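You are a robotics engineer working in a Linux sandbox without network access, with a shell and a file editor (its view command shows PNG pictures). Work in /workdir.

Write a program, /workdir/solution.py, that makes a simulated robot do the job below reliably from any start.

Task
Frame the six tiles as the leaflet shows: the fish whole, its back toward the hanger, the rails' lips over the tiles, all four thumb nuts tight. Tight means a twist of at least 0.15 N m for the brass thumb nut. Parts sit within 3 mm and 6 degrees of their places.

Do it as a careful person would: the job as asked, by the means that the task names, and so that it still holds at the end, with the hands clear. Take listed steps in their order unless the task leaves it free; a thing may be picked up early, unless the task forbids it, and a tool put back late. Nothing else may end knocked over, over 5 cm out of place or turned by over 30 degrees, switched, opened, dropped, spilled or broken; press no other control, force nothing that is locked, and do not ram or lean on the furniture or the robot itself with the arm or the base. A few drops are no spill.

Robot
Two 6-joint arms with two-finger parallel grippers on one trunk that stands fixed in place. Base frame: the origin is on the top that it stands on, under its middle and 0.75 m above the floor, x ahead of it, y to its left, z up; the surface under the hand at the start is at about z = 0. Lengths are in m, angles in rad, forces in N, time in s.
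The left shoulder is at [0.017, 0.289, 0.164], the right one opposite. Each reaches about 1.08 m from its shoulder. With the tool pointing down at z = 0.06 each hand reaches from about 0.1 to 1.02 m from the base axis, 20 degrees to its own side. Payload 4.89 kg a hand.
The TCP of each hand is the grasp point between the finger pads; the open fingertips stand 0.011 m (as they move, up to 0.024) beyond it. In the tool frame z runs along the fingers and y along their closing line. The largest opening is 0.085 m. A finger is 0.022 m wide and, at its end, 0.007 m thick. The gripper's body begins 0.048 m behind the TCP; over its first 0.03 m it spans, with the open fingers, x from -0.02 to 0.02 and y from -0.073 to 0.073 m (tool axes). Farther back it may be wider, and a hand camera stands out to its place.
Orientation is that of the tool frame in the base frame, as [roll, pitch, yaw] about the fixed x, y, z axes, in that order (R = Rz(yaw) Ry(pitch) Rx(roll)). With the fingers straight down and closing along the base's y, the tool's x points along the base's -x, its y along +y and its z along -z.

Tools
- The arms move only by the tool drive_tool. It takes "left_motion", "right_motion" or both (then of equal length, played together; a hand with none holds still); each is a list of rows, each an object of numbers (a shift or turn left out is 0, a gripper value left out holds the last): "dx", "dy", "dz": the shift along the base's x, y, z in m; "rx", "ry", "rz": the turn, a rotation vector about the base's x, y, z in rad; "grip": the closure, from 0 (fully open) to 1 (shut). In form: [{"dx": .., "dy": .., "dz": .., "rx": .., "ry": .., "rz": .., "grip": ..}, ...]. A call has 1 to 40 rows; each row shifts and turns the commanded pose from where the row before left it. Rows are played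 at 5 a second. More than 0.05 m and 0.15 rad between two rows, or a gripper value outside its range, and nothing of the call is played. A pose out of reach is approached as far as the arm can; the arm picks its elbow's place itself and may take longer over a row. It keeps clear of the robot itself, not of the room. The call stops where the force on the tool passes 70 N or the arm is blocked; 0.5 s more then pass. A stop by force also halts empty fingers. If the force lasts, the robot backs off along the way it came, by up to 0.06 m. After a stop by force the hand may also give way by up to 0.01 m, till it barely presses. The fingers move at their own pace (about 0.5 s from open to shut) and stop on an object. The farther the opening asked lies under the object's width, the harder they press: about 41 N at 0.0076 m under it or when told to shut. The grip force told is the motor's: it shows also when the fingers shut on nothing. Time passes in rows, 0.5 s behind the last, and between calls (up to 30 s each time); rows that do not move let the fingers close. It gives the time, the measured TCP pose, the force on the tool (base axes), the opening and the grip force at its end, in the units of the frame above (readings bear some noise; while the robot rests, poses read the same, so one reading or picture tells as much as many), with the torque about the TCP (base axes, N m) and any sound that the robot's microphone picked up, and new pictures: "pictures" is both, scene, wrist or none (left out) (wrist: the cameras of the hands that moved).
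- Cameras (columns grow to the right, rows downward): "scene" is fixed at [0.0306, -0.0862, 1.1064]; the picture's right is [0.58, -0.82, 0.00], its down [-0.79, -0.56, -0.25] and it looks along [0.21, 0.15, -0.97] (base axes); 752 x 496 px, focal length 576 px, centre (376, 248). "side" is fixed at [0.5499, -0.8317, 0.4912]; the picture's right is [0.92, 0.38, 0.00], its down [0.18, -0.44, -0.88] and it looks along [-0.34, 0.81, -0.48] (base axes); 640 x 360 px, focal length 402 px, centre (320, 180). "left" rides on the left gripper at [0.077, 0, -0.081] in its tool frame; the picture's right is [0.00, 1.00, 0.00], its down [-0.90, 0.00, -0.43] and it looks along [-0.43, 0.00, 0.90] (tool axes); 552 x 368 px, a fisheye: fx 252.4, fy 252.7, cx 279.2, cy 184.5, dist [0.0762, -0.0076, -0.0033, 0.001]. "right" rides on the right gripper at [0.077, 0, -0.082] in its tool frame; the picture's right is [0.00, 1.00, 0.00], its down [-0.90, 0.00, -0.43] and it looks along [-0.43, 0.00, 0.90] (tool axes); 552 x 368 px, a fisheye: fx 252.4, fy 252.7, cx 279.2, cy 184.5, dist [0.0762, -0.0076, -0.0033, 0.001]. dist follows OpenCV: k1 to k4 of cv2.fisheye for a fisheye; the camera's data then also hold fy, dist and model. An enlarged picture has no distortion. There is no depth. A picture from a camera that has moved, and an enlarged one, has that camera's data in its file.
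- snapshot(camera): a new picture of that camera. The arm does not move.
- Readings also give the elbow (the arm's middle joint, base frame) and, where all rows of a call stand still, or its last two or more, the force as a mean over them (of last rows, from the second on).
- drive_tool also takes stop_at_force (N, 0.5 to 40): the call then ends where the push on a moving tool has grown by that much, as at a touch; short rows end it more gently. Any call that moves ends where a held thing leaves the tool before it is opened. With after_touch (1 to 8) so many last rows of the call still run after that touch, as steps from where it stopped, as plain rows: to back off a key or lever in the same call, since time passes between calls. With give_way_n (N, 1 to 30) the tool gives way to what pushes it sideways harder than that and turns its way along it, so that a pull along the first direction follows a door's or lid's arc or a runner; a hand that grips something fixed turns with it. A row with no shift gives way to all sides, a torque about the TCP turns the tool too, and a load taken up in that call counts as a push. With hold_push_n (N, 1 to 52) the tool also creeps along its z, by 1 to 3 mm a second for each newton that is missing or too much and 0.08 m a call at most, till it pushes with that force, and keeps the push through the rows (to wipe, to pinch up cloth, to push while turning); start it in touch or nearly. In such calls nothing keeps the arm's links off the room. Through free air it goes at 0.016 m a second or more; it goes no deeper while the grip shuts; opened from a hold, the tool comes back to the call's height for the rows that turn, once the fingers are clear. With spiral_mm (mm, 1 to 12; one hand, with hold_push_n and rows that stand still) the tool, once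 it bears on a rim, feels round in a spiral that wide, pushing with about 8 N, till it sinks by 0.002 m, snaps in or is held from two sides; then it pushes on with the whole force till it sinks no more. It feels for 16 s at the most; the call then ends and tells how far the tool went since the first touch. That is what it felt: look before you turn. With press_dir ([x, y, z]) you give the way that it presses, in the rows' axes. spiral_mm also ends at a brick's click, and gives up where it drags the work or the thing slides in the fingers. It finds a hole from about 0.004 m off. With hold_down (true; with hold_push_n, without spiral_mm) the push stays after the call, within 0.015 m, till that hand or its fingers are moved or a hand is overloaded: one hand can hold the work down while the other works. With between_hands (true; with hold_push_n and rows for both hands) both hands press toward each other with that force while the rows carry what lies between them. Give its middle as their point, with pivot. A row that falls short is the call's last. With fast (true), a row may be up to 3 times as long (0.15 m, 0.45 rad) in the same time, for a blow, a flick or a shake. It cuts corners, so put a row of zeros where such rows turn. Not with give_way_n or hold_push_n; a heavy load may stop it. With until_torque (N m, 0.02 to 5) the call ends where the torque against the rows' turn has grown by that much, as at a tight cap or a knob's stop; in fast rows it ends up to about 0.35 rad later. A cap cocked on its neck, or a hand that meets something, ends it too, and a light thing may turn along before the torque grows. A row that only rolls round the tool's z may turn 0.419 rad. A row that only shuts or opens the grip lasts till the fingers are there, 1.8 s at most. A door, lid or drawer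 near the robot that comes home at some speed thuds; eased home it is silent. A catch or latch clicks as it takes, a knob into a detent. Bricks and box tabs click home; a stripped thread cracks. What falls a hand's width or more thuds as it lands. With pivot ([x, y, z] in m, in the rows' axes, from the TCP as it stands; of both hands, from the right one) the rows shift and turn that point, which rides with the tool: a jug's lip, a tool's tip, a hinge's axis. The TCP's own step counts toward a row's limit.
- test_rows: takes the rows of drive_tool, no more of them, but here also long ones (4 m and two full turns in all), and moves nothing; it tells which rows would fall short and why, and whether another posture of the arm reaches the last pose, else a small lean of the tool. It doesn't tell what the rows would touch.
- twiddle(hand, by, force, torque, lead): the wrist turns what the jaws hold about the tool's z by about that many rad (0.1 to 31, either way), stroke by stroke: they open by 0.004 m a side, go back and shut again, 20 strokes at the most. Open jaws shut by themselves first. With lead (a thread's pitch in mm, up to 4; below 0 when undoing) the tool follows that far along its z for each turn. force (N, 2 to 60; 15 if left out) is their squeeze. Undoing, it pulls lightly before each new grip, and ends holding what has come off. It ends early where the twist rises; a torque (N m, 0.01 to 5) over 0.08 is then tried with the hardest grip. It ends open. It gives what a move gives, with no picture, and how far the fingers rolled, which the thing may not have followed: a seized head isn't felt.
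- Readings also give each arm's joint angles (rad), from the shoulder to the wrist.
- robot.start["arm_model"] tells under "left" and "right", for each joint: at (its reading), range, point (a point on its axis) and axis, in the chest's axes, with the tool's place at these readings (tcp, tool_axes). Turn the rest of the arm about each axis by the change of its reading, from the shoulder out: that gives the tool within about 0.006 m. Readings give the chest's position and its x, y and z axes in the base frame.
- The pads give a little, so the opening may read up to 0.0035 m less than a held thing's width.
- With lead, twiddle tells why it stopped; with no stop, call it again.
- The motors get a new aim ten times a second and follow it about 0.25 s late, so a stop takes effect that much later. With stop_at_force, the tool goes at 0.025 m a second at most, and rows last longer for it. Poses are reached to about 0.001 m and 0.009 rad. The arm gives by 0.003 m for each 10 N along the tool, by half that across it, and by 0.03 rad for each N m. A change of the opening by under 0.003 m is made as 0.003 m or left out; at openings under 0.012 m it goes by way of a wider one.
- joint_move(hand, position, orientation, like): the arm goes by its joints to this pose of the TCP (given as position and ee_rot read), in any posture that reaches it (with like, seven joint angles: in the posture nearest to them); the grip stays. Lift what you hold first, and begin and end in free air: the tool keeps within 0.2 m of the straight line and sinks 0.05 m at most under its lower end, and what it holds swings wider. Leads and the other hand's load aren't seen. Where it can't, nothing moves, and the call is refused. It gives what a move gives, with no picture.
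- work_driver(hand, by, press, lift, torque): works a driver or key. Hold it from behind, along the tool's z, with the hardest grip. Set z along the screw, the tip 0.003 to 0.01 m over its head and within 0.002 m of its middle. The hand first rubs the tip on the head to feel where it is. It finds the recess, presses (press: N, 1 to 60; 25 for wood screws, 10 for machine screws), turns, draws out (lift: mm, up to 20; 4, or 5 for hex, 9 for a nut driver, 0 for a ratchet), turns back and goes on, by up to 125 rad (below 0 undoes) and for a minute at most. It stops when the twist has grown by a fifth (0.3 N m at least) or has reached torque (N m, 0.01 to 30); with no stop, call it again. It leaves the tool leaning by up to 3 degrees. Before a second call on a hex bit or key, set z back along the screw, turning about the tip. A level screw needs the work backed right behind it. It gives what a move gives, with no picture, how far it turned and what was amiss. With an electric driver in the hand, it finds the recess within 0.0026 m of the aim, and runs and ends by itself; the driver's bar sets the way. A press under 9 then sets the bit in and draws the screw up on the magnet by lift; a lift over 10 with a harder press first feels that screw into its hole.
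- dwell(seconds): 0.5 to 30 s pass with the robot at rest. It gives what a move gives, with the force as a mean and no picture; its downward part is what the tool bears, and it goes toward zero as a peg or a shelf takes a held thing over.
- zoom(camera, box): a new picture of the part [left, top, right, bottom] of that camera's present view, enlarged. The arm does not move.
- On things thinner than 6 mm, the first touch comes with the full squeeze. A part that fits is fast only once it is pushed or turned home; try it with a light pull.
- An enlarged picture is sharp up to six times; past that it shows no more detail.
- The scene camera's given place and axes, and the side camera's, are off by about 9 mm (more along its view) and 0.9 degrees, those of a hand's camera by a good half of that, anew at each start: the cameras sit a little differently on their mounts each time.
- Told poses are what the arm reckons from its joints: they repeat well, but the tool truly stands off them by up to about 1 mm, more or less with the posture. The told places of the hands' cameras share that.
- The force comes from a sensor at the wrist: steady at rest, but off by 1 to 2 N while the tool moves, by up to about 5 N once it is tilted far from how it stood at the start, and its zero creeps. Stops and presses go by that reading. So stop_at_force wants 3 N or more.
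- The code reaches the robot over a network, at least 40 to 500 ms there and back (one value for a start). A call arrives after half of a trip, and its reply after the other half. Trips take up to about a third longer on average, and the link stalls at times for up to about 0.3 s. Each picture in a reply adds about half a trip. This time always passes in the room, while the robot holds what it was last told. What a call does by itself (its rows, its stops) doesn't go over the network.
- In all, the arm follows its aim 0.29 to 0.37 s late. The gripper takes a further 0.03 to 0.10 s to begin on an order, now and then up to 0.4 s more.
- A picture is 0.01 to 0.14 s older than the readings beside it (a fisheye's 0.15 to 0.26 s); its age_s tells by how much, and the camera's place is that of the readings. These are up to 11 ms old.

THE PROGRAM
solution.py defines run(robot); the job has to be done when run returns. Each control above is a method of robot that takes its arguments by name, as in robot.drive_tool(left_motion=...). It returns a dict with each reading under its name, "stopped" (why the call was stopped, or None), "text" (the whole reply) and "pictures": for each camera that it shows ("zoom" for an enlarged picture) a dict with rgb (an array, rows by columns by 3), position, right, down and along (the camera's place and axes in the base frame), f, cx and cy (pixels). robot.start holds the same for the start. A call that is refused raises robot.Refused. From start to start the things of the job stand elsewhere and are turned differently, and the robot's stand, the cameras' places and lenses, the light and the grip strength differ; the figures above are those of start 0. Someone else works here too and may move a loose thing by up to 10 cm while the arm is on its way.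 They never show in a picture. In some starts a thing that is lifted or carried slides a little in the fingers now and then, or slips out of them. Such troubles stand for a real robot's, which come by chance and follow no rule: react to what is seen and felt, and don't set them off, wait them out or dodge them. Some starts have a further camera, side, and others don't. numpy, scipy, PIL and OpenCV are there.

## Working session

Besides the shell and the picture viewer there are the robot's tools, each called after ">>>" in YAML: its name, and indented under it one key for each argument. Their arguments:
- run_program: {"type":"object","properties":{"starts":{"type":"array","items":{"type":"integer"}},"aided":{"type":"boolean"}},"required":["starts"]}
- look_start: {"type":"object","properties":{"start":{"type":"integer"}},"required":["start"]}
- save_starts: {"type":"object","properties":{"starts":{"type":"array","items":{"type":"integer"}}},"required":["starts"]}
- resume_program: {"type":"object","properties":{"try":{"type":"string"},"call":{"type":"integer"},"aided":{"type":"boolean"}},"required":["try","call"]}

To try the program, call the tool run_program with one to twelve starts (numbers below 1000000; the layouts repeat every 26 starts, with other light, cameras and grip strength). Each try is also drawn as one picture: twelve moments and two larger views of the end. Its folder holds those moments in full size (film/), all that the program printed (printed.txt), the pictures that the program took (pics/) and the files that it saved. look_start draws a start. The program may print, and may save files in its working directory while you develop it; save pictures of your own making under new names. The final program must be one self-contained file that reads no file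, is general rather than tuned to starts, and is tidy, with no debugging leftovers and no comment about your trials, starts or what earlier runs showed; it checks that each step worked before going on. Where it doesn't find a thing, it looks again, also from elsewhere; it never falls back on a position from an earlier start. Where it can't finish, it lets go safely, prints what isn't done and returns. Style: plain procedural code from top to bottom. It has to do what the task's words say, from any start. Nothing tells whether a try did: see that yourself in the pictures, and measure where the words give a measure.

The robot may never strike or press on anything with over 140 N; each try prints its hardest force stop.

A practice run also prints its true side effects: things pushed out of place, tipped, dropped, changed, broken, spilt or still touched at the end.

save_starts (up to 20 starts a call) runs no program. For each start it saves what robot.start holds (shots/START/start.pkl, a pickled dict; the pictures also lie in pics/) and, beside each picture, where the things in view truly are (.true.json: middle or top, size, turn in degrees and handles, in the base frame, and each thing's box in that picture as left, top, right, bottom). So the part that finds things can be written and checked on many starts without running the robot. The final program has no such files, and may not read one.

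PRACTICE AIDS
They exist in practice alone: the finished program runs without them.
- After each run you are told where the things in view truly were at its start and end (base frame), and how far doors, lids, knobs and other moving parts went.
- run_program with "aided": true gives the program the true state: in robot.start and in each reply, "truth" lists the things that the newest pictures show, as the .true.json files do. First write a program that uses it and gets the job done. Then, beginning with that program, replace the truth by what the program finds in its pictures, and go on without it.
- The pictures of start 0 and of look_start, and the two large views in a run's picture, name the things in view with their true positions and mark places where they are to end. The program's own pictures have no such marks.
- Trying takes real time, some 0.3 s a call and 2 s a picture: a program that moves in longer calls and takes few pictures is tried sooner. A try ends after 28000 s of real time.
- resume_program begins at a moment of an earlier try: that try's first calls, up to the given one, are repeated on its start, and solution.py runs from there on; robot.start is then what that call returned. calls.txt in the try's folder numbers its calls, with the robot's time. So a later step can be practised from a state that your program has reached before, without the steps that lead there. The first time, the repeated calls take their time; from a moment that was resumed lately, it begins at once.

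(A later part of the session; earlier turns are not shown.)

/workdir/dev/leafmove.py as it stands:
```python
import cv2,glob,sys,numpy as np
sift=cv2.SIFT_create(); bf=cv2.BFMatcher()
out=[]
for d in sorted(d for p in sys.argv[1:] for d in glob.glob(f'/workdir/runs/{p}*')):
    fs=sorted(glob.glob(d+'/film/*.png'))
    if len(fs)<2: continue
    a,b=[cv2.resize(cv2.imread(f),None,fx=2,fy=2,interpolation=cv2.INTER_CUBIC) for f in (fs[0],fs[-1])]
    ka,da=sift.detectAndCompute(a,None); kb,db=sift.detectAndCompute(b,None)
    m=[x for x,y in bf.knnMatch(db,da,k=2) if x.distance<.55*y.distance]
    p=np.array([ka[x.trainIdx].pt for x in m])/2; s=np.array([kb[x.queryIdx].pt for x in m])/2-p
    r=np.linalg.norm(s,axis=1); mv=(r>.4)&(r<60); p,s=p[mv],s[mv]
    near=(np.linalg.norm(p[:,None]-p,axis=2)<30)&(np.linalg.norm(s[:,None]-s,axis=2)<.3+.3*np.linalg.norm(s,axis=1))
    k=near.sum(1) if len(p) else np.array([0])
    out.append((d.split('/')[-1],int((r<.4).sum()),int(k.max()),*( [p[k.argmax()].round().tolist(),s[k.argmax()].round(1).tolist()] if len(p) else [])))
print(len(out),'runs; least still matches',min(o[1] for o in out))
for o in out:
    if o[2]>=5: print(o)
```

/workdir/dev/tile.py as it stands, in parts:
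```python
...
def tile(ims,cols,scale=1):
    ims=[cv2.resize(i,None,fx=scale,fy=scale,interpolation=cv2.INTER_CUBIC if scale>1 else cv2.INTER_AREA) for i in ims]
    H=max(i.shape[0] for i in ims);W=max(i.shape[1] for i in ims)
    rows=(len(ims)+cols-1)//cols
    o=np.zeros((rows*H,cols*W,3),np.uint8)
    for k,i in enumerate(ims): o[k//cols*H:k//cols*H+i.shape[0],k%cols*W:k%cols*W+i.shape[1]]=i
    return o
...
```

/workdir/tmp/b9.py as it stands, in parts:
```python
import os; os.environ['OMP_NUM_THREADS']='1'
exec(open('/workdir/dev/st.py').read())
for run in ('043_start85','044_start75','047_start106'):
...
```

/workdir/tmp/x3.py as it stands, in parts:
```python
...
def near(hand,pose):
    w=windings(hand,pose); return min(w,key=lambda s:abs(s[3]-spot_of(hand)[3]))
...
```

View /workdir/runs/054_start138/film.png

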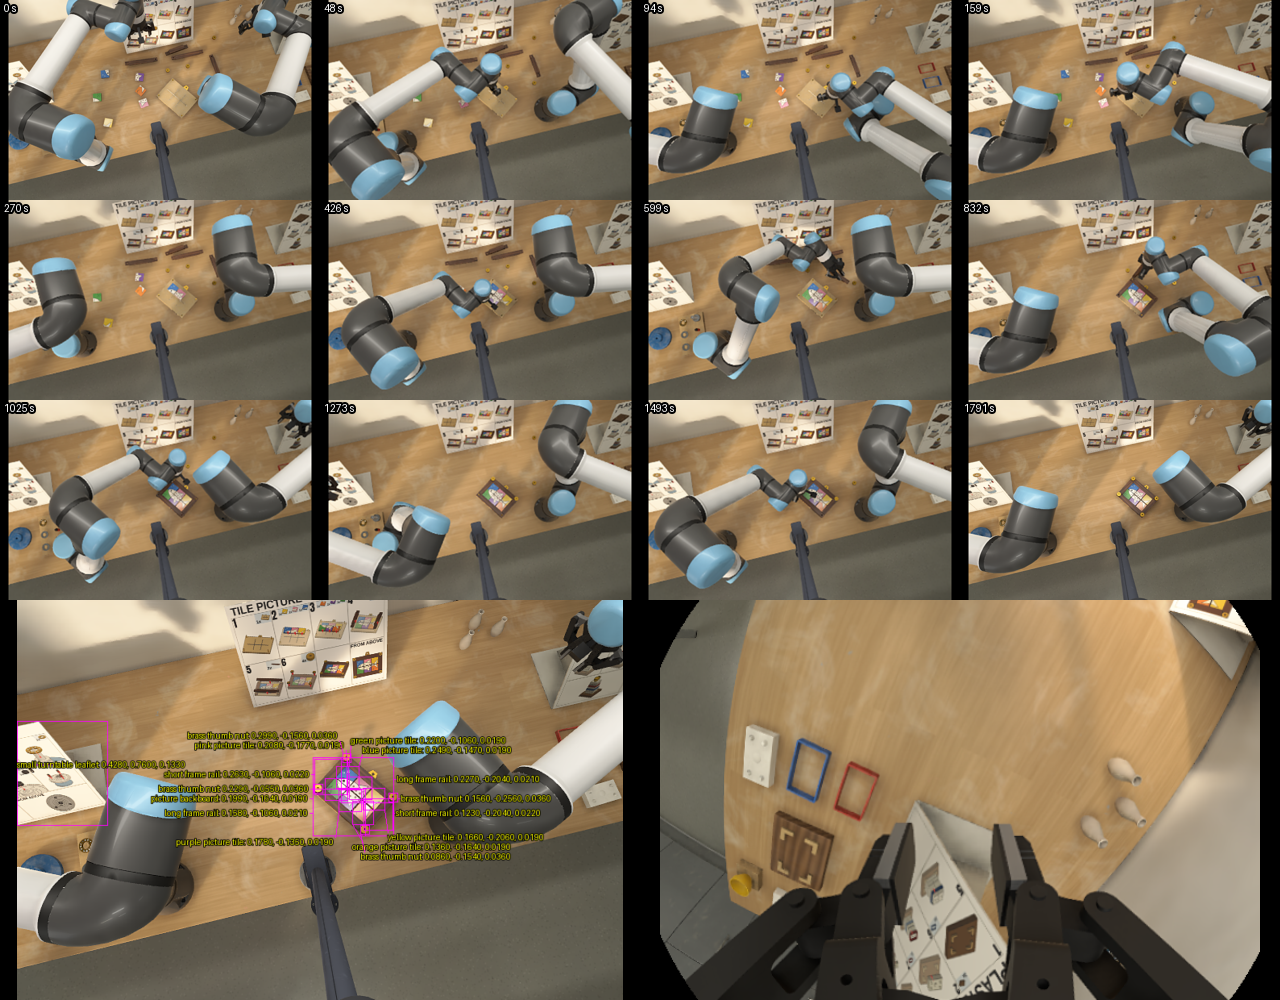

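>>> run_program:
  starts: [144,145,146,147,148,149,150,151,152,153,154,155]

```text
start 144: the program ran to its end; ended at 1148 s after 656 calls; force stops 0; side effects: none; picture: runs/055_start144/film.png
truly, at the start (base frame, m): picture backboard middle [0.309, -0.028, 0.019], turned -91.0 degrees; blue picture tile middle [0.073, 0.174, 0.005], turned 156.0 degrees; pink picture tile middle [0.456, -0.091, 0.005], turned 15.0 degrees; yellow picture tile middle [0.195, 0.289, 0.005], turned 129.0 degrees; green picture tile middle [0.176, 0.151, 0.005], turned 139.0 degrees; purple picture tile middle [0.346, 0.161, 0.005], turned -58.0 degrees; orange picture tile middle [0.163, 0.048, 0.005], turned 19.0 degrees; short frame rail middle [0.202, -0.18, 0.008], turned -1.0 degrees; long frame rail middle [0.446, 0.183, 0.008], turned 89.0 degrees; short frame rail middle [0.226, -0.286, 0.008], turned -172.0 degrees; long frame rail middle [0.449, -0.259, 0.008], turned -115.0 degrees; brass thumb nut middle [0.152, -0.029, 0.007], turned 21.0 degrees; brass thumb nut middle [0.29, -0.403, 0.007], turned 76.0 degrees; brass thumb nut middle [0.216, -0.472, 0.007], turned 39.0 degrees; brass thumb nut middle [0.086, -0.051, 0.007], turned 138.0 degrees; tile picture leaflet middle [0.62, -0.034, 0.133], turned -89.0 degrees
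truly, at the end (base frame, m): picture backboard middle [0.306, -0.028, 0.019], turned -92.0 degrees; blue picture tile middle [0.322, 0.022, 0.019], turned -92.0 degrees; pink picture tile middle [0.32, -0.028, 0.019], turned -92.0 degrees; yellow picture tile middle [0.319, -0.08, 0.019], turned -92.0 degrees; green picture tile middle [0.271, 0.024, 0.019], turned -92.0 degrees; purple picture tile middle [0.269, -0.027, 0.019], turned -92.0 degrees; orange picture tile middle [0.267, -0.078, 0.019], turned -92.0 degrees; short frame rail middle [0.293, -0.113, 0.022], turned -2.0 degrees; long frame rail middle [0.355, -0.03, 0.021], turned 88.0 degrees; short frame rail middle [0.298, 0.057, 0.022], turned 178.0 degrees; long frame rail middle [0.236, -0.026, 0.021], turned -92.0 degrees; brass thumb nut middle [0.231, -0.113, 0.036], turned 64.0 degrees; brass thumb nut middle [0.354, -0.117, 0.036], turned -96.0 degrees; brass thumb nut middle [0.359, 0.057, 0.036], turned 91.0 degrees; brass thumb nut middle [0.236, 0.061, 0.036], turned 148.0 degrees; red mould hoop middle [0.215, -0.74, 0.007], turned -92.0 degrees
The frame is finished.

start 145: the program ran to its end; ended at 1285 s after 646 calls; force stops 0; side effects: none; picture: runs/055_start145/film.png
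truly, at the start (base frame, m): picture backboard middle [0.3, -0.03, 0.019], turned -92.0 degrees; blue picture tile middle [0.365, 0.272, 0.005], turned 14.0 degrees; pink picture tile middle [0.114, -0.046, 0.005], turned 92.0 degrees; yellow picture tile middle [0.087, 0.073, 0.005], turned 119.0 degrees; green picture tile middle [0.347, 0.352, 0.005], turned 39.0 degrees; purple picture tile middle [0.225, 0.289, 0.005], turned -32.0 degrees; orange picture tile middle [0.258, 0.181, 0.005], turned 103.0 degrees; short frame rail middle [0.482, -0.098, 0.008], turned -96.0 degrees; long frame rail middle [0.453, 0.123, 0.008], turned -108.0 degrees; short frame rail middle [0.142, -0.19, 0.008], turned -13.0 degrees; long frame rail middle [0.383, -0.258, 0.008], turned 65.0 degrees; brass thumb nut middle [0.543, -0.292, 0.007], turned -62.0 degrees; brass thumb nut middle [0.287, -0.264, 0.007], turned 41.0 degrees; brass thumb nut middle [0.164, -0.286, 0.007], turned 12.0 degrees; brass thumb nut middle [0.174, -0.112, 0.007], turned -68.0 degrees; tile picture leaflet middle [0.628, -0.026, 0.133], turned -89.0 degrees
truly, at the end (base frame, m): picture backboard middle [0.295, -0.024, 0.019], turned -92.0 degrees; blue picture tile middle [0.311, 0.026, 0.019], turned -92.0 degrees; pink picture tile middle [0.309, -0.025, 0.019], turned -92.0 degrees; yellow picture tile middle [0.308, -0.075, 0.019], turned -92.0 degrees; green picture tile middle [0.259, 0.027, 0.019], turned -91.0 degrees; purple picture tile middle [0.259, -0.023, 0.019], turned -91.0 degrees; orange picture tile middle [0.258, -0.074, 0.019], turned -92.0 degrees; short frame rail middle [0.286, 0.061, 0.022], turned 178.0 degrees; long frame rail middle [0.224, -0.023, 0.021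], turned -92.0 degrees; short frame rail middle [0.282, -0.11, 0.022], turned -2.0 degrees; long frame rail middle [0.344, -0.026, 0.021], turned 88.0 degrees; brass thumb nut middle [0.348, 0.061, 0.036], turned -64.0 degrees; brass thumb nut middle [0.344, -0.113, 0.036], turned 8.0 degrees; brass thumb nut middle [0.225, 0.065, 0.036], turned 7.0 degrees; brass thumb nut middle [0.22, -0.11, 0.036], turned -84.0 degrees; brass ball ring middle [0.223, 0.713, 0.027], turned -90.0 degrees
The frame is finished.

start 146: the program ran to its end; ended at 1994 s after 905 calls; force stops 0; side effects: none; picture: runs/055_start146/film.png
truly, at the start (base frame, m): picture backboard middle [0.355, 0.051, 0.019], turned 93.0 degrees; blue picture tile middle [0.333, 0.447, 0.005], turned 51.0 degrees; pink picture tile middle [0.109, -0.023, 0.005], turned -4.0 degrees; yellow picture tile middle [0.321, 0.361, 0.005], turned -114.0 degrees; green picture tile middle [0.18, 0.418, 0.005], turned 151.0 degrees; purple picture tile middle [0.176, 0.229, 0.005], turned 71.0 degrees; orange picture tile middle [0.506, 0.358, 0.005], turned -35.0 degrees; short frame rail middle [0.331, -0.082, 0.008], turned -2.0 degrees; long frame rail middle [0.387, 0.269, 0.008], turned -16.0 degrees; short frame rail middle [0.16, -0.192, 0.008], turned -12.0 degrees; long frame rail middle [0.394, -0.253, 0.008], turned 71.0 degrees; brass thumb nut middle [0.18, -0.291, 0.007], turned 95.0 degrees; brass thumb nut middle [0.311, -0.143, 0.007], turned -11.0 degrees; brass thumb nut middle [0.182, -0.02, 0.007], turned -96.0 degrees; brass thumb nut middle [0.233, -0.402, 0.007], turned 51.0 degrees; tile picture leaflet middle [0.611, 0.069, 0.133], turned -89.0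 degrees
truly, at the end (base frame, m): picture backboard middle [0.35, 0.051, 0.019], turned 93.0 degrees; blue picture tile middle [0.338, 0.0, 0.019], turned 92.0 degrees; pink picture tile middle [0.336, 0.051, 0.019], turned 92.0 degrees; yellow picture tile middle [0.333, 0.102, 0.019], turned 93.0 degrees; green picture tile middle [0.388, 0.002, 0.019], turned 93.0 degrees; purple picture tile middle [0.388, 0.053, 0.019], turned 92.0 degrees; orange picture tile middle [0.384, 0.104, 0.019], turned 92.0 degrees; short frame rail middle [0.365, -0.034, 0.022], turned 3.0 degrees; long frame rail middle [0.301, 0.05, 0.021], turned -87.0 degrees; short frame rail middle [0.357, 0.137, 0.022], turned -178.0 degrees; long frame rail middle [0.421, 0.055, 0.021], turned 92.0 degrees; brass thumb nut middle [0.295, 0.136, 0.036], turned -156.0 degrees; brass thumb nut middle [0.303, -0.038, 0.036], turned -23.0 degrees; brass thumb nut middle [0.427, -0.032, 0.036], turned -144.0 degrees; brass thumb nut middle [0.419, 0.142, 0.036], turned 87.0 degrees; plaster mould leaflet middle [0.409, -0.82, 0.133], turned -90.0 degrees
A tile has slipped out of the fingers.
A tile has slipped out of the fingers.
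A tile has slipped out of the fingers.
A tile has slipped out of the fingers.
A nut has slipped out of the fingers.
The frame is finished.

start 147: the program ran to its end; ended at 1724 s after 865 calls; force stops 0; side effects: none; picture: runs/055_start147/film.png
truly, at the start (base frame, m): picture backboard middle [0.312, -0.015, 0.019], turned -88.0 degrees; blue picture tile middle [0.342, 0.17, 0.005], turned -92.0 degrees; pink picture tile middle [0.126, 0.069, 0.005], turned -173.0 degrees; yellow picture tile middle [0.146, 0.169, 0.005], turned 41.0 degrees; green picture tile middle [0.446, 0.327, 0.005], turned -80.0 degrees; purple picture tile middle [0.34, 0.32, 0.005], turned -154.0 degrees; orange picture tile middle [0.048, 0.163, 0.005], turned -34.0 degrees; short frame rail middle [0.115, -0.094, 0.008], turned -23.0 degrees; long frame rail middle [0.474, 0.119, 0.008], turned -88.0 degrees; short frame rail middle [0.257, -0.259, 0.008], turned 177.0 degrees; long frame rail middle [0.432, -0.193, 0.008], turned 92.0 degrees; brass thumb nut middle [0.333, -0.182, 0.007], turned -151.0 degrees; brass thumb nut middle [0.118, -0.27, 0.007], turned 179.0 degrees; brass thumb nut middle [0.469, -0.448, 0.007], turned 45.0 degrees; brass thumb nut middle [0.48, -0.208, 0.007], turned -73.0 degrees; tile picture leaflet middle [0.611, -0.149, 0.133], turned -91.0 degrees
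truly, at the end (base frame, m): picture backboard middle [0.311, -0.023, 0.019], turned -89.0 degrees; blue picture tile middle [0.325, 0.028, 0.019], turned -89.0 degrees; pink picture tile middle [0.325, -0.022, 0.019], turned -89.0 degrees; yellow picture tile middle [0.328, -0.073, 0.019], turned -89.0 degrees; green picture tile middle [0.274, 0.027, 0.019], turned -89.0 degrees; purple picture tile middle [0.275, -0.024, 0.019], turned -89.0 degrees; orange picture tile middle [0.276, -0.076, 0.019], turned -89.0 degrees; short frame rail middle [0.303, -0.109, 0.022], turned 1.0 degrees; long frame rail middle [0.241, -0.025, 0.021], turned -89.0 degrees; short frame rail middle [0.298, 0.063, 0.022], turned -179.0 degrees; long frame rail middle [0.361, -0.022, 0.021], turned 91.0 degrees; brass thumb nut middle [0.364, -0.109, 0.036], turned 177.0 degrees; brass thumb nut middle [0.24, -0.112, 0.036], turned -98.0 degrees; brass thumb nut middle [0.236, 0.063, 0.036], turned 40.0 degrees; brass thumb nut middle [0.36, 0.066, 0.036], turned -89.0 degrees; steel spindle middle [0.233, 0.639, 0.041], turned 90.0 degrees
A tile has slipped out of the fingers.
A nut has slipped out of the fingers.
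The frame is finished.

start 148: the program ran to its end; ended at 1285 s after 760 calls; force stops 0; side effects: none; picture: runs/055_start148/film.png
truly, at the start (base frame, m): picture backboard middle [0.277, 0.025, 0.019], turned -87.0 degrees; blue picture tile middle [0.413, 0.161, 0.005], turned 78.0 degrees; pink picture tile middle [0.135, -0.045, 0.005], turned -131.0 degrees; yellow picture tile middle [0.134, 0.107, 0.005], turned 35.0 degrees; green picture tile middle [0.488, 0.249, 0.005], turned 121.0 degrees; purple picture tile middle [0.083, 0.247, 0.005], turned 52.0 degrees; orange picture tile middle [0.315, 0.18, 0.005], turned 31.0 degrees; short frame rail middle [0.1, -0.279, 0.008], turned 140.0 degrees; long frame rail middle [0.33, 0.42, 0.008], turned -124.0 degrees; short frame rail middle [0.379, -0.353, 0.008], turned -30.0 degrees; long frame rail middle [0.365, -0.158, 0.008], turned 35.0 degrees; brass thumb nut middle [0.198, -0.429, 0.007], turned 101.0 degrees; brass thumb nut middle [0.176, -0.18, 0.007], turned -171.0 degrees; brass thumb nut middle [0.093, -0.131, 0.007], turned -33.0 degrees; brass thumb nut middle [0.226, -0.113, 0.007], turned -62.0 degrees; tile picture leaflet middle [0.572, -0.023, 0.133], turned -91.0 degrees
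truly, at the end (base frame, m): picture backboard middle [0.276, 0.02, 0.019], turned -87.0 degrees; blue picture tile middle [0.288, 0.072, 0.019], turned -87.0 degrees; pink picture tile middle [0.29, 0.021, 0.019], turned -87.0 degrees; yellow picture tile middle [0.292, -0.03, 0.019], turned -87.0 degrees; green picture tile middle [0.237, 0.069, 0.019], turned -87.0 degrees; purple picture tile middle [0.239, 0.018, 0.019], turned -87.0 degrees; orange picture tile middle [0.242, -0.032, 0.019], turned -87.0 degrees; short frame rail middle [0.26, 0.105, 0.022], turned -177.0 degrees; long frame rail middle [0.205, 0.016, 0.021], turned -87.0 degrees; short frame rail middle [0.269, -0.066, 0.022], turned 3.0 degrees; long frame rail middle [0.325, 0.022, 0.021], turned 93.0 degrees; brass thumb nut middle [0.322, 0.11, 0.036], turned 70.0 degrees; brass thumb nut middle [0.331, -0.064, 0.036], turned 159.0 degrees; brass thumb nut middle [0.199, 0.104, 0.036], turned -59.0 degrees; brass thumb nut middle [0.207, -0.07, 0.036], turned -89.0 degrees; plaster mould leaflet middle [0.359, -0.87, 0.133], turned -90.0 degrees
A tile has slipped out of the fingers.
A tile has slipped out of the fingers.
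The frame is finished.

start 149: the program ran to its end; ended at 1128 s after 658 calls; force stops 0; side effects: none; picture: runs/055_start149/film.png
truly, at the start (base frame, m): picture backboard middle [0.253, 0.022, 0.019], turned -86.0 degrees; blue picture tile middle [0.352, 0.368, 0.005], turned 141.0 degrees; pink picture tile middle [0.383, 0.05, 0.005], turned 89.0 degrees; yellow picture tile middle [0.173, 0.263, 0.005], turned -132.0 degrees; green picture tile middle [0.081, 0.252, 0.005], turned 170.0 degrees; purple picture tile middle [0.235, 0.392, 0.005], turned -6.0 degrees; orange picture tile middle [0.334, 0.194, 0.005], turned 61.0 degrees; short frame rail middle [0.159, -0.24, 0.008], turned 12.0 degrees; long frame rail middle [0.413, 0.192, 0.008], turned -94.0 degrees; short frame rail middle [0.197, -0.322, 0.008], turned -169.0 degrees; long frame rail middle [0.405, -0.127, 0.008], turned 76.0 degrees; brass thumb nut middle [0.476, -0.245, 0.007], turned 116.0 degrees; brass thumb nut middle [0.092, 0.006, 0.007], turned -8.0 degrees; brass thumb nut middle [0.02, -0.192, 0.007], turned 40.0 degrees; brass thumb nut middle [0.129, -0.08, 0.007], turned -146.0 degrees; tile picture leaflet middle [0.572, 0.03, 0.133], turned -92.0 degrees
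truly, at the end (base frame, m): picture backboard middle [0.252, 0.019, 0.019], turned -85.0 degrees; blue picture tile middle [0.261, 0.071, 0.019], turned -85.0 degrees; pink picture tile middle [0.267, 0.02, 0.019], turned -85.0 degrees; yellow picture tile middle [0.271, -0.031, 0.019], turned -85.0 degrees; green picture tile middle [0.211, 0.066, 0.019], turned -85.0 degrees; purple picture tile middle [0.215, 0.015, 0.019], turned -85.0 degrees; orange picture tile middle [0.22, -0.035, 0.019], turned -85.0 degrees; short frame rail middle [0.248, -0.067, 0.022], turned 5.0 degrees; long frame rail middle [0.181, 0.012, 0.021], turned -85.0 degrees; short frame rail middle [0.233, 0.103, 0.022], turned -175.0 degrees; long frame rail middle [0.301, 0.023, 0.021], turned 95.0 degrees; brass thumb nut middle [0.295, 0.11, 0.036], turned 92.0 degrees; brass thumb nut middle [0.172, 0.1, 0.036], turned -32.0 degrees; brass thumb nut middle [0.31, -0.064, 0.036], turned -6.0 degrees; brass thumb nut middle [0.187, -0.074, 0.036], turned 169.0 degrees; plaster mould leaflet middle [0.359, -0.87, 0.133], turned -90.0 degrees
The frame is finished.

start 150: the program ran to its end; ended at 1539 s after 923 calls; force stops 0; side effects: none; picture: runs/055_start150/film.png
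truly, at the start (base frame, m): picture backboard middle [0.316, -0.03, 0.019], turned -90.0 degrees; blue picture tile middle [0.465, -0.027, 0.005], turned -150.0 degrees; pink picture tile middle [0.137, -0.084, 0.005], turned 145.0 degrees; yellow picture tile middle [0.259, 0.174, 0.005], turned 54.0 degrees; green picture tile middle [0.305, 0.265, 0.005], turned 46.0 degrees; purple picture tile middle [0.171, 0.067, 0.005], turned 57.0 degrees; orange picture tile middle [0.354, 0.176, 0.005], turned -31.0 degrees; short frame rail middle [0.338, -0.253, 0.008], turned 80.0 degrees; long frame rail middle [0.445, 0.189, 0.008], turned -94.0 degrees; short frame rail middle [0.101, -0.274, 0.008], turned -30.0 degrees; long frame rail middle [0.433, -0.18, 0.008], turned 90.0 degrees; brass thumb nut middle [0.31, -0.385, 0.007], turned 121.0 degrees; brass thumb nut middle [0.496, -0.324, 0.007], turned -20.0 degrees; brass thumb nut middle [0.458, -0.436, 0.007], turned 151.0 degrees; brass thumb nut middle [0.36, -0.373, 0.007], turned 163.0 degrees; tile picture leaflet middle [0.616, -0.057, 0.133], turned -88.0 degrees
truly, at the end (base frame, m): picture backboard middle [0.316, -0.029, 0.019], turned -90.0 degrees; blue picture tile middle [0.33, 0.022, 0.019], turned -90.0 degrees; pink picture tile middle [0.33, -0.029, 0.019], turned -90.0 degrees; yellow picture tile middle [0.331, -0.081, 0.019], turned -90.0 degrees; green picture tile middle [0.279, 0.022, 0.019], turned -90.0 degrees; purple picture tile middle [0.279, -0.029, 0.019], turned -90.0 degrees; orange picture tile middle [0.28, -0.082, 0.019], turned -90.0 degrees; short frame rail middle [0.304, 0.057, 0.022], turned -180.0 degrees; long frame rail middle [0.245, -0.029, 0.021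], turned -90.0 degrees; short frame rail middle [0.305, -0.115, 0.022], turned 0.0 degrees; long frame rail middle [0.365, -0.029, 0.021], turned 90.0 degrees; brass thumb nut middle [0.243, 0.058, 0.036], turned 93.0 degrees; brass thumb nut middle [0.244, -0.117, 0.036], turned -30.0 degrees; brass thumb nut middle [0.366, 0.058, 0.036], turned 146.0 degrees; brass thumb nut middle [0.367, -0.116, 0.036], turned 129.0 degrees; steel spindle middle [0.233, 0.639, 0.041], turned 90.0 degrees
A tile has slipped out of the fingers.
A short rail has slipped out of the fingers.
A long rail has slipped out of the fingers.
A long rail has slipped out of the fingers.
The frame is finished.

start 151: the program ran to its end; ended at 1300 s after 623 calls; force stops 0; side effects: none; picture: runs/055_start151/film.png
truly, at the start (base frame, m): picture backboard middle [0.343, 0.028, 0.019], turned -173.0 degrees; blue picture tile middle [0.093, 0.152, 0.005], turned -95.0 degrees; pink picture tile middle [0.206, 0.258, 0.005], turned 160.0 degrees; yellow picture tile middle [0.295, 0.314, 0.005], turned -152.0 degrees; green picture tile middle [0.545, 0.23, 0.005], turned 169.0 degrees; purple picture tile middle [0.294, 0.395, 0.005], turned 128.0 degrees; orange picture tile middle [0.358, 0.218, 0.005], turned -13.0 degrees; short frame rail middle [0.231, -0.173, 0.008], turned -159.0 degrees; long frame rail middle [0.484, 0.027, 0.008], turned -89.0 degrees; short frame rail middle [0.059, -0.198, 0.008], turned 10.0 degrees; long frame rail middle [0.399, -0.183, 0.008], turned 76.0 degrees; brass thumb nut middle [0.286, -0.316, 0.007], turned -108.0 degrees; brass thumb nut middle [0.352, -0.344, 0.007], turned -131.0 degrees; brass thumb nut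 middle [0.281, -0.439, 0.007], turned 6.0 degrees; brass thumb nut middle [0.425, -0.348, 0.007], turned -107.0 degrees; tile picture leaflet middle [0.619, -0.03, 0.133], turned -90.0 degrees
truly, at the end (base frame, m): picture backboard middle [0.343, 0.029, 0.019], turned -173.0 degrees; blue picture tile middle [0.395, 0.021, 0.019], turned -172.0 degrees; pink picture tile middle [0.345, 0.015, 0.019], turned -172.0 degrees; yellow picture tile middle [0.293, 0.007, 0.019], turned -172.0 degrees; green picture tile middle [0.389, 0.071, 0.019], turned -173.0 degrees; purple picture tile middle [0.338, 0.064, 0.019], turned -173.0 degrees; orange picture tile middle [0.288, 0.058, 0.019], turned -173.0 degrees; short frame rail middle [0.257, 0.028, 0.022], turned -83.0 degrees; long frame rail middle [0.35, -0.02, 0.021], turned 7.0 degrees; short frame rail middle [0.427, 0.051, 0.022], turned 97.0 degrees; long frame rail middle [0.334, 0.099, 0.021], turned -173.0 degrees; brass thumb nut middle [0.263, -0.033, 0.036], turned -142.0 degrees; brass thumb nut middle [0.421, 0.112, 0.036], turned -168.0 degrees; brass thumb nut middle [0.248, 0.09, 0.036], turned -5.0 degrees; brass thumb nut middle [0.436, -0.011, 0.036], turned -100.0 degrees; small turntable leaflet middle [0.429, 0.86, 0.133], turned -90.0 degrees
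The frame is finished.

start 152: the program ran to its end; ended at 1423 s after 815 calls; force stops 0; side effects: none; picture: runs/055_start152/film.png
truly, at the start (base frame, m): picture backboard middle [0.352, -0.1, 0.019], turned -80.0 degrees; blue picture tile middle [0.406, 0.206, 0.005], turned 42.0 degrees; pink picture tile middle [0.361, 0.318, 0.005], turned 160.0 degrees; yellow picture tile middle [0.261, 0.271, 0.005], turned 179.0 degrees; green picture tile middle [0.114, 0.022, 0.005], turned 176.0 degrees; purple picture tile middle [0.123, 0.166, 0.005], turned 75.0 degrees; orange picture tile middle [0.204, -0.026, 0.005], turned -175.0 degrees; short frame rail middle [0.191, -0.237, 0.008], turned -113.0 degrees; long frame rail middle [0.384, 0.097, 0.008], turned 27.0 degrees; short frame rail middle [0.29, -0.483, 0.008], turned -176.0 degrees; long frame rail middle [0.4, -0.315, 0.008], turned -4.0 degrees; brass thumb nut middle [0.148, -0.129, 0.007], turned -66.0 degrees; brass thumb nut middle [0.494, -0.243, 0.007], turned -141.0 degrees; brass thumb nut middle [0.42, -0.436, 0.007], turned -97.0 degrees; brass thumb nut middle [0.432, -0.247, 0.007], turned -90.0 degrees; tile picture leaflet middle [0.625, -0.053, 0.133], turned -91.0 degrees
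truly, at the end (base frame, m): picture backboard middle [0.353, -0.102, 0.019], turned -81.0 degrees; blue picture tile middle [0.359, -0.049, 0.019], turned -80.0 degrees; pink picture tile middle [0.367, -0.1, 0.019], turned -80.0 degrees; yellow picture tile middle [0.376, -0.15, 0.019], turned -81.0 degrees; green picture tile middle [0.309, -0.058, 0.019], turned -80.0 degrees; purple picture tile middle [0.318, -0.108, 0.019], turned -80.0 degrees; orange picture tile middle [0.326, -0.158, 0.019], turned -81.0 degrees; short frame rail middle [0.328, -0.019, 0.022], turned -171.0 degrees; long frame rail middle [0.402, -0.094, 0.021], turned 99.0 degrees; short frame rail middle [0.356, -0.188, 0.022], turned 9.0 degrees; long frame rail middle [0.283, -0.114, 0.021], turned -81.0 degrees; brass thumb nut middle [0.296, -0.2, 0.036], turned -107.0 degrees; brass thumb nut middle [0.389, -0.008, 0.036], turned 158.0 degrees; brass thumb nut middle [0.267, -0.028, 0.036], turned -97.0 degrees; brass thumb nut middle [0.418, -0.18, 0.036], turned -113.0 degrees; small turntable leaflet middle [0.428, 0.81, 0.133], turned -90.0 degrees
A tile has slipped out of the fingers.
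A tile has slipped out of the fingers.
A long rail has slipped out of the fingers.
A nut has slipped out of the fingers.
The frame is finished.

start 153: the program ran to its end; ended at 1345 s after 698 calls; force stops 0; side effects: none; picture: runs/055_start153/film.png
truly, at the start (base frame, m): picture backboard middle [0.185, 0.038, 0.019], turned -65.0 degrees; blue picture tile middle [0.462, 0.224, 0.005], turned -134.0 degrees; pink picture tile middle [0.272, 0.233, 0.005], turned -10.0 degrees; yellow picture tile middle [0.159, 0.353, 0.005], turned -10.0 degrees; green picture tile middle [0.331, 0.334, 0.005], turned -124.0 degrees; purple picture tile middle [0.573, 0.264, 0.005], turned 99.0 degrees; orange picture tile middle [0.186, 0.251, 0.005], turned -108.0 degrees; short frame rail middle [0.308, -0.237, 0.008], turned -79.0 degrees; long frame rail middle [0.406, 0.089, 0.008], turned -128.0 degrees; short frame rail middle [0.237, -0.425, 0.008], turned 22.0 degrees; long frame rail middle [0.444, -0.17, 0.008], turned -109.0 degrees; brass thumb nut middle [0.259, -0.12, 0.007], turned 119.0 degrees; brass thumb nut middle [0.425, -0.349, 0.007], turned 1.0 degrees; brass thumb nut middle [0.355, -0.09, 0.007], turned -171.0 degrees; brass thumb nut middle [0.126, -0.226, 0.007], turned -91.0 degrees; tile picture leaflet middle [0.61, -0.038, 0.133], turned -92.0 degrees
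truly, at the end (base frame, m): picture backboard middle [0.22, 0.022, 0.019], turned -62.0 degrees; blue picture tile middle [0.208, 0.074, 0.019], turned -62.0 degrees; pink picture tile middle [0.233, 0.029, 0.019], turned -61.0 degrees; yellow picture tile middle [0.258, -0.017, 0.019], turned -61.0 degrees; green picture tile middle [0.164, 0.049, 0.019], turned -61.0 degrees; purple picture tile middle [0.189, 0.005, 0.019], turned -62.0 degrees; orange picture tile middle [0.213, -0.041, 0.019], turned -61.0 degrees; short frame rail middle [0.251, -0.058, 0.022], turned 28.0 degrees; long frame rail middle [0.263, 0.045, 0.021], turned 119.0 degrees; short frame rail middle [0.17, 0.092, 0.022], turned -151.0 degrees; long frame rail middle [0.158, -0.012, 0.021], turned -62.0 degrees; brass thumb nut middle [0.198, -0.089, 0.036], turned 80.0 degrees; brass thumb nut middle [0.115, 0.064, 0.036], turned 62.0 degrees; brass thumb nut middle [0.306, -0.03, 0.036], turned 149.0 degrees; brass thumb nut middle [0.223, 0.123, 0.036], turned -113.0 degrees; plaster mould leaflet middle [0.409, -0.87, 0.133], turned -90.0 degrees
The frame is finished.

start 154: the program ran to its end; ended at 1543 s after 741 calls; force stops 0; side effects: none; picture: runs/055_start154/film.png
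truly, at the start (base frame, m): picture backboard middle [0.239, 0.061, 0.019], turned 160.0 degrees; blue picture tile middle [0.215, 0.528, 0.005], turned -154.0 degrees; pink picture tile middle [0.243, 0.431, 0.005], turned 82.0 degrees; yellow picture tile middle [0.41, 0.308, 0.005], turned -21.0 degrees; green picture tile middle [0.333, 0.27, 0.005], turned -105.0 degrees; purple picture tile middle [0.228, 0.304, 0.005], turned 139.0 degrees; orange picture tile middle [0.327, 0.493, 0.005], turned -157.0 degrees; short frame rail middle [0.293, -0.08, 0.008], turned 1.0 degrees; long frame rail middle [0.443, -0.064, 0.008], turned -90.0 degrees; short frame rail middle [0.368, -0.296, 0.008], turned 83.0 degrees; long frame rail middle [0.187, -0.282, 0.008], turned -87.0 degrees; brass thumb nut middle [0.236, -0.372, 0.007], turned -100.0 degrees; brass thumb nut middle [0.296, -0.135, 0.007], turned 87.0 degrees; brass thumb nut middle [0.316, -0.214, 0.007], turned -9.0 degrees; brass thumb nut middle [0.375, -0.171, 0.007], turned 176.0 degrees; tile picture leaflet middle [0.585, 0.045, 0.133], turned -86.0 degrees
truly, at the end (base frame, m): picture backboard middle [0.236, 0.062, 0.019], turned 160.0 degrees; blue picture tile middle [0.28, 0.029, 0.019], turned 160.0 degrees; pink picture tile middle [0.231, 0.048, 0.019], turned 159.0 degrees; yellow picture tile middle [0.183, 0.066, 0.019], turned 160.0 degrees; green picture tile middle [0.297, 0.078, 0.019], turned 160.0 degrees; purple picture tile middle [0.249, 0.095, 0.019], turned 160.0 degrees; orange picture tile middle [0.201, 0.113, 0.019], turned 160.0 degrees; short frame rail middle [0.32, 0.042, 0.022], turned 70.0 degrees; long frame rail middle [0.218, 0.016, 0.021], turned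 -21.0 degrees; short frame rail middle [0.16, 0.102, 0.022], turned -111.0 degrees; long frame rail middle [0.261, 0.128, 0.021], turned 160.0 degrees; brass thumb nut middle [0.136, 0.045, 0.036], turned -138.0 degrees; brass thumb nut middle [0.3, -0.016, 0.036], turned 21.0 degrees; brass thumb nut middle [0.179, 0.16, 0.036], turned -85.0 degrees; brass thumb nut middle [0.343, 0.099, 0.036], turned 135.0 degrees; plaster mould leaflet middle [0.409, -0.82, 0.133], turned -90.0 degrees
A tile has slipped out of the fingers.
The frame is finished.

start 155: the program ran to its end; ended at 1400 s after 704 calls; force stops 0; side effects: none; picture: runs/055_start155/film.png
truly, at the start (base frame, m): picture backboard middle [0.233, 0.049, 0.019], turned 162.0 degrees; blue picture tile middle [0.064, 0.115, 0.005], turned 45.0 degrees; pink picture tile middle [0.347, 0.499, 0.005], turned 13.0 degrees; yellow picture tile middle [0.34, 0.216, 0.005], turned -71.0 degrees; green picture tile middle [0.547, 0.328, 0.005], turned -33.0 degrees; purple picture tile middle [0.244, 0.347, 0.005], turned -50.0 degrees; orange picture tile middle [0.461, 0.371, 0.005], turned -22.0 degrees; short frame rail middle [0.378, -0.098, 0.008], turned 0.0 degrees; long frame rail middle [0.439, 0.159, 0.008], turned -94.0 degrees; short frame rail middle [0.127, -0.223, 0.008], turned 73.0 degrees; long frame rail middle [0.32, -0.148, 0.008], turned -179.0 degrees; brass thumb nut middle [0.341, -0.318, 0.007], turned 47.0 degrees; brass thumb nut middle [0.42, -0.303, 0.007], turned 63.0 degrees; brass thumb nut middle [0.28, -0.225, 0.007], turned 113.0 degrees; brass thumb nut middle [0.348, -0.247, 0.007], turned 53.0 degrees; tile picture leaflet middle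 [0.6, 0.008, 0.133], turned -86.0 degrees
truly, at the end (base frame, m): picture backboard middle [0.229, 0.05, 0.019], turned 162.0 degrees; blue picture tile middle [0.273, 0.021, 0.019], turned 162.0 degrees; pink picture tile middle [0.224, 0.037, 0.019], turned 162.0 degrees; yellow picture tile middle [0.176, 0.053, 0.019], turned 161.0 degrees; green picture tile middle [0.289, 0.068, 0.019], turned 162.0 degrees; purple picture tile middle [0.24, 0.084, 0.019], turned 162.0 degrees; orange picture tile middle [0.192, 0.101, 0.019], turned 161.0 degrees; short frame rail middle [0.313, 0.034, 0.022], turned 71.0 degrees; long frame rail middle [0.251, 0.118, 0.021], turned 161.0 degrees; short frame rail middle [0.151, 0.088, 0.022], turned -108.0 degrees; long frame rail middle [0.213, 0.004, 0.021], turned -19.0 degrees; brass thumb nut middle [0.169, 0.147, 0.036], turned 28.0 degrees; brass thumb nut middle [0.13, 0.03, 0.036], turned 65.0 degrees; brass thumb nut middle [0.295, -0.026, 0.036], turned -168.0 degrees; brass thumb nut middle [0.334, 0.092, 0.036], turned 29.0 degrees; plaster mould leaflet middle [0.409, -0.82, 0.133], turned -90.0 degrees
The frame is finished.
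```

```bash
cd /workdir; python3 dev/leafmove.py 055; cat > tmp/m1.py <<'E'
import numpy as np
# board yaw | blue pink yellow green purple orange | short long short long (x y yaw) | nuts (x y)
R={144:"-92|322 22 -92 320 -28 -92 319 -80 -92 271 24 -92 269 -27 -92 267 -78 -92|293 -113 -2 355 -30 88 298 57 178 236 -26 -92|231 -113 354 -117 359 57 236 61",
145:"-92|311 26 -92 309 -25 -92 308 -75 -92 259 27 -91 259 -23 -91 258 -74 -92|286 61 178 224 -23 -92 282 -110 -2 344 -26 88|348 61 344 -113 225 65 220 -110",
146:"93|338 0 92 336 51 92 333 102 93 388 2 93 388 53 92 384 104 92|365 -34 3 301 50 -87 357 137 -178 421 55 92|295 136 303 -38 427 -32 419 142",
147:"-89|325 28 -89 325 -22 -89 328 -73 -89 274 27 -89 275 -24 -89 276 -76 -89|303 -109 1 241 -25 -89 298 63 -179 361 -22 91|364 -109 240 -112 236 63 360 66",
148:"-87|288 72 -87 290 21 -87 292 -30 -87 237 69 -87 239 18 -87 242 -32 -87|260 105 -177 205 16 -87 269 -66 3 325 22 93|322 110 331 -64 199 104 207 -70",
149:"-85|261 71 -85 267 20 -85 271 -31 -85 211 66 -85 215 15 -85 220 -35 -85|248 -67 5 181 12 -85 233 103 -175 301 23 95|295 110 172 100 310 -64 187 -74",
150:"-90|330 22 -90 330 -29 -90 331 -81 -90 279 22 -90 279 -29 -90 280 -82 -90|304 57 -180 245 -29 -90 305 -115 0 365 -29 90|243 58 244 -117 366 58 367 -116",
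151:"-173|395 21 -172 345 15 -172 293 7 -172 389 71 -173 338 64 -173 288 58 -173|257 28 -83 350 -20 7 427 51 97 334 99 -173|263 -33 421 112 248 90 436 -11",
152:"-81|359 -49 -80 367 -100 -80 376 -150 -81 309 -58 -80 318 -108 -80 326 -158 -81|328 -19 -171 402 -94 99 356 -188 9 283 -114 -81|296 -200 389 -8 267 -28 418 -180",
153:"-62|208 74 -62 233 29 -61 258 -17 -61 164 49 -61 189 5 -62 213 -41 -61|251 -58 28 263 45 119 170 92 -151 158 -12 -62|198 -89 115 64 306 -30 223 123",
154:"160|280 29 160 231 48 159 183 66 160 297 78 160 249 95 160 201 113 160|320 42 70 218 16 -21 160 102 -111 261 128 160|136 45 300 -16 179 160 343 99",
155:"162|273 21 162 224 37 162 176 53 161 289 68 162 240 84 162 192 101 161|313 34 71 251 118 161 151 88 -108 213 4 -19|169 147 130 30 295 -26 334 92"}
tiles=np.array([-51+25.5j,25.5j,51+25.5j,-51-25.5j,-25.5j,51-25.5j]); studs=np.array([87.1+61.6j,-87.1-61.6j,87.1-61.6j,-87.1+61.6j])
rails={85.3+0j:90,-85.3+0j:-90,59.8j:180,-59.8j:0}; wrap=lambda a:(a+180)%360-180
for n,s in R.items():
    b,t,r,u=[np.array(x.split(),float) for x in s.split('|')]; t=t.reshape(-1,3); r=r.reshape(-1,3); u=u.reshape(-1,2)@[1,1j]
    c=u.mean(); q=(u-c)*np.exp(-1j*np.radians(b[0])); near=studs[abs(q[:,None]-studs).argmin(1)]; yaw=np.radians(b[0])+np.angle((q*near.conj()).sum())
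    loc=lambda p:(p[:,:2]@[1,1j]-c)*np.exp(-1j*yaw)
    k=np.array(list(rails)); j=abs(loc(r)[:,None]-k).argmin(1)
    print(n,'tiles %.1f mm %.1f deg'%(abs(loc(t)-tiles).max(),abs(wrap(t[:,2]-np.degrees(yaw))).max()),'| rails %.1f mm %.1f deg'%(abs(loc(r)-k[j]).max(),abs(wrap(r[:,2]-np.degrees(yaw)-np.array(list(rails.values()))[j])).max()),len(set(j)))
E
python3 tmp/m1.py; python3 - <<'E'
import cv2,glob,sys,numpy as np
sys.path.insert(0,'/workdir/dev'); from tile import tile
ims=[]
for d in sorted(glob.glob('/workdir/runs/05[45]_start*')):
    fs=sorted(glob.glob(d+'/film/*.png')); b=cv2.imread(fs[-1]); h=cv2.cvtColor(b,cv2.COLOR_BGR2HSV)
    m=lambda lo,hi:cv2.GaussianBlur(((h[...,0]>lo)&(h[...,0]<hi)&(h[...,1]>70)).astype(np.float32),(0,0),14)
    y,x=np.unravel_index((m(122,150)*m(40,80)).argmax(),b.shape[:2]); b=cv2.copyMakeBorder(b,65,65,65,65,0)
    im=cv2.resize(b[y:y+130,x:x+130],None,fx=2,fy=2,interpolation=cv2.INTER_CUBIC); cv2.putText(im,d[-3:],(3,16),0,.55,(0,0,0),2); ims.append(im)
cv2.imwrite('/workdir/tmp/ends.png',tile(ims,6,1))
E
md5sum solution.py runs/055_start155/solution.py
```

```text
12 runs; least still matches 339
('055_start144', 793, 7, [513.0, 100.0], [-24.8, -44.2])
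('055_start150', 731, 8, [181.0, 88.0], [-38.0, 24.7])
('055_start152', 339, 5, [148.0, 166.0], [-32.7, 32.1])
('055_start154', 581, 7, [373.0, 69.0], [39.5, 27.2])
144 tiles 1.0 mm 0.3 deg | rails 0.8 mm 0.3 deg 4
145 tiles 1.2 mm 0.5 deg | rails 0.6 mm 0.5 deg 4
146 tiles 1.5 mm 0.7 deg | rails 0.8 mm 0.7 deg 4
147 tiles 1.5 mm 0.3 deg | rails 1.3 mm 0.3 deg 4
148 tiles 0.8 mm 0.2 deg | rails 1.1 mm 0.2 deg 4
149 tiles 1.1 mm 0.2 deg | rails 1.0 mm 0.2 deg 4
150 tiles 1.6 mm 0.3 deg | rails 1.1 mm 0.3 deg 4
151 tiles 1.8 mm 0.9 deg | rails 1.0 mm 0.1 deg 4
152 tiles 0.7 mm 0.5 deg | rails 1.0 mm 0.5 deg 4
153 tiles 1.6 mm 0.5 deg | rails 0.6 mm 0.5 deg 4
154 tiles 2.1 mm 0.6 deg | rails 0.6 mm 0.6 deg 4
155 tiles 1.0 mm 0.5 deg | rails 0.5 mm 0.5 deg 4
9b58c51b8bf25091df015c2b3f4bece5  solution.py
9b58c51b8bf25091df015c2b3f4bece5  runs/055_start155/solution.py
```

View /workdir/tmp/ends.png

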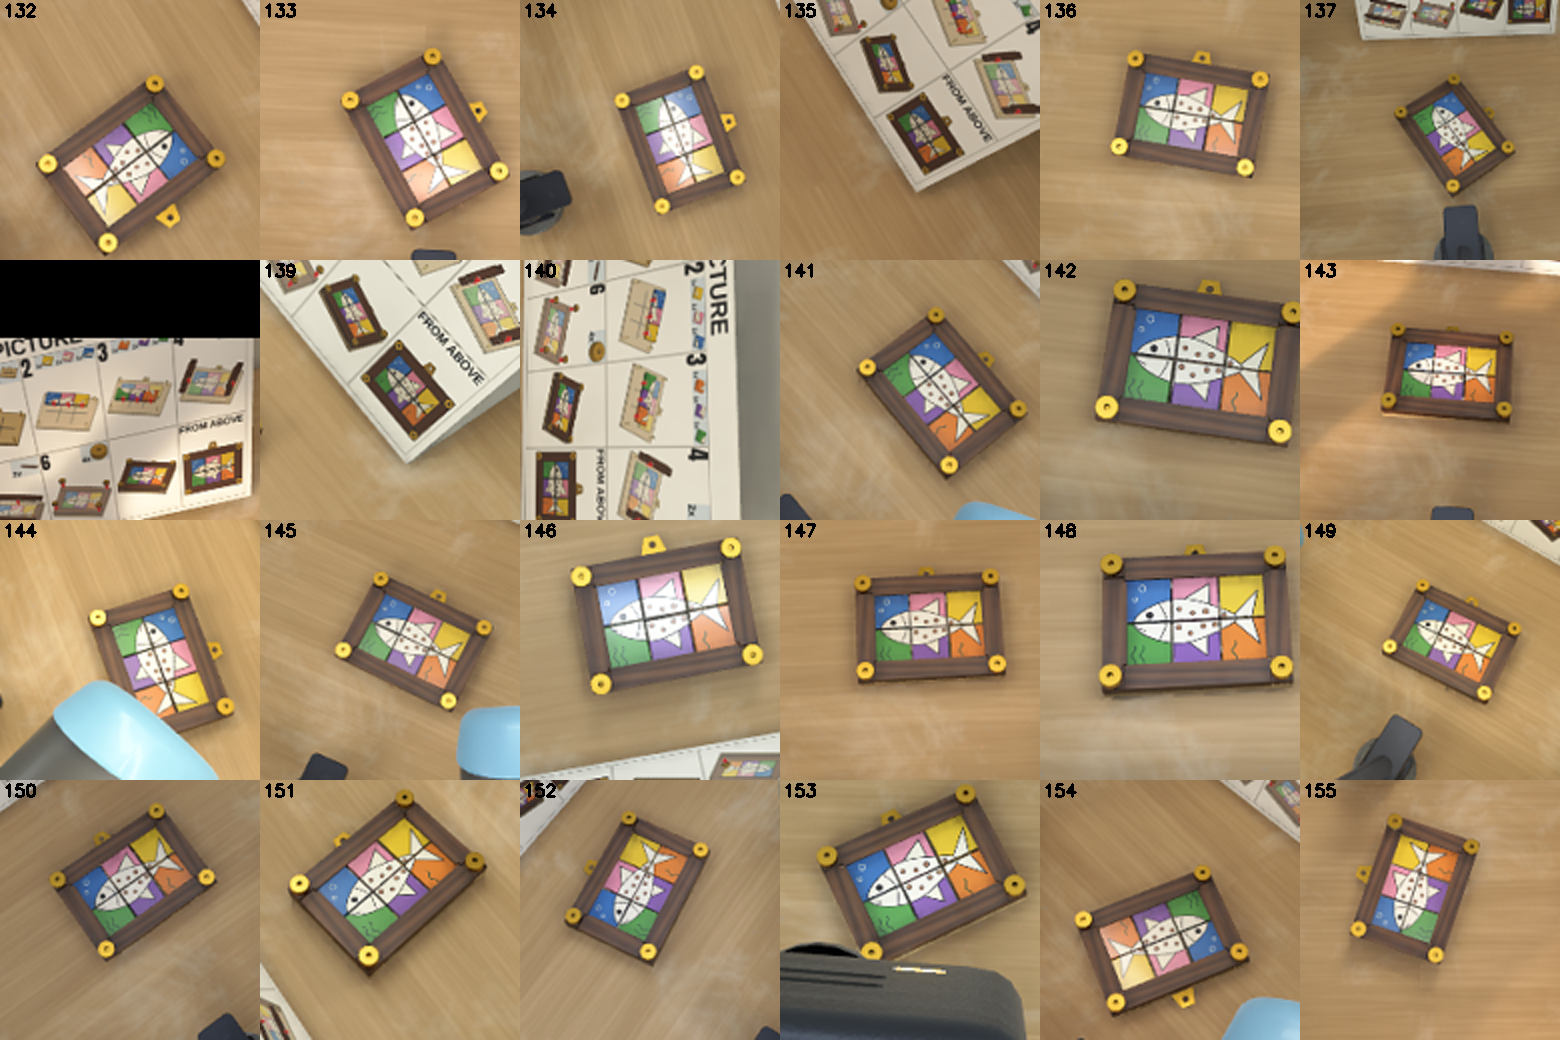

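```bash
cd /workdir; python3 - <<'E'
import cv2,glob,sys,numpy as np
sys.path.insert(0,'/workdir/dev'); from tile import tile
ims=[]
for r in "055_start144 055_start150 055_start152 055_start154".split():
    fs=sorted(glob.glob(f'runs/{r}/film/*.png')); a,b=[cv2.imread(f,0) for f in (fs[0],fs[-1])]
    im=np.dstack([b,b,a]); im=cv2.resize(im,(480,300),interpolation=cv2.INTER_AREA); cv2.putText(im,r,(3,295),0,.5,(0,255,255),1); ims.append(im)
for r in "054_start135 054_start138 054_start139 054_start140".split():
    im=cv2.imread(sorted(glob.glob(f'runs/{r}/film/*.png'))[-1])[50:350,80:560].copy(); cv2.putText(im,r,(3,295),0,.5,(0,255,255),1); ims.append(im)
cv2.imwrite('tmp/ov.png',tile(ims,4,1))
E
cat runs/05[45]_start*/printed.txt | sort | uniq -c; grep -l slipped runs/05[45]_start*/printed.txt | wc -l; grep -n "#" solution.py | cut -c1-130 | grep -i "start \|trial\|run \|earlier"
```

```text
      8 A long rail has slipped out of the fingers.
      5 A nut has slipped out of the fingers.
      3 A short rail has slipped out of the fingers.
     19 A tile has slipped out of the fingers.
     24 The frame is finished.
13
```

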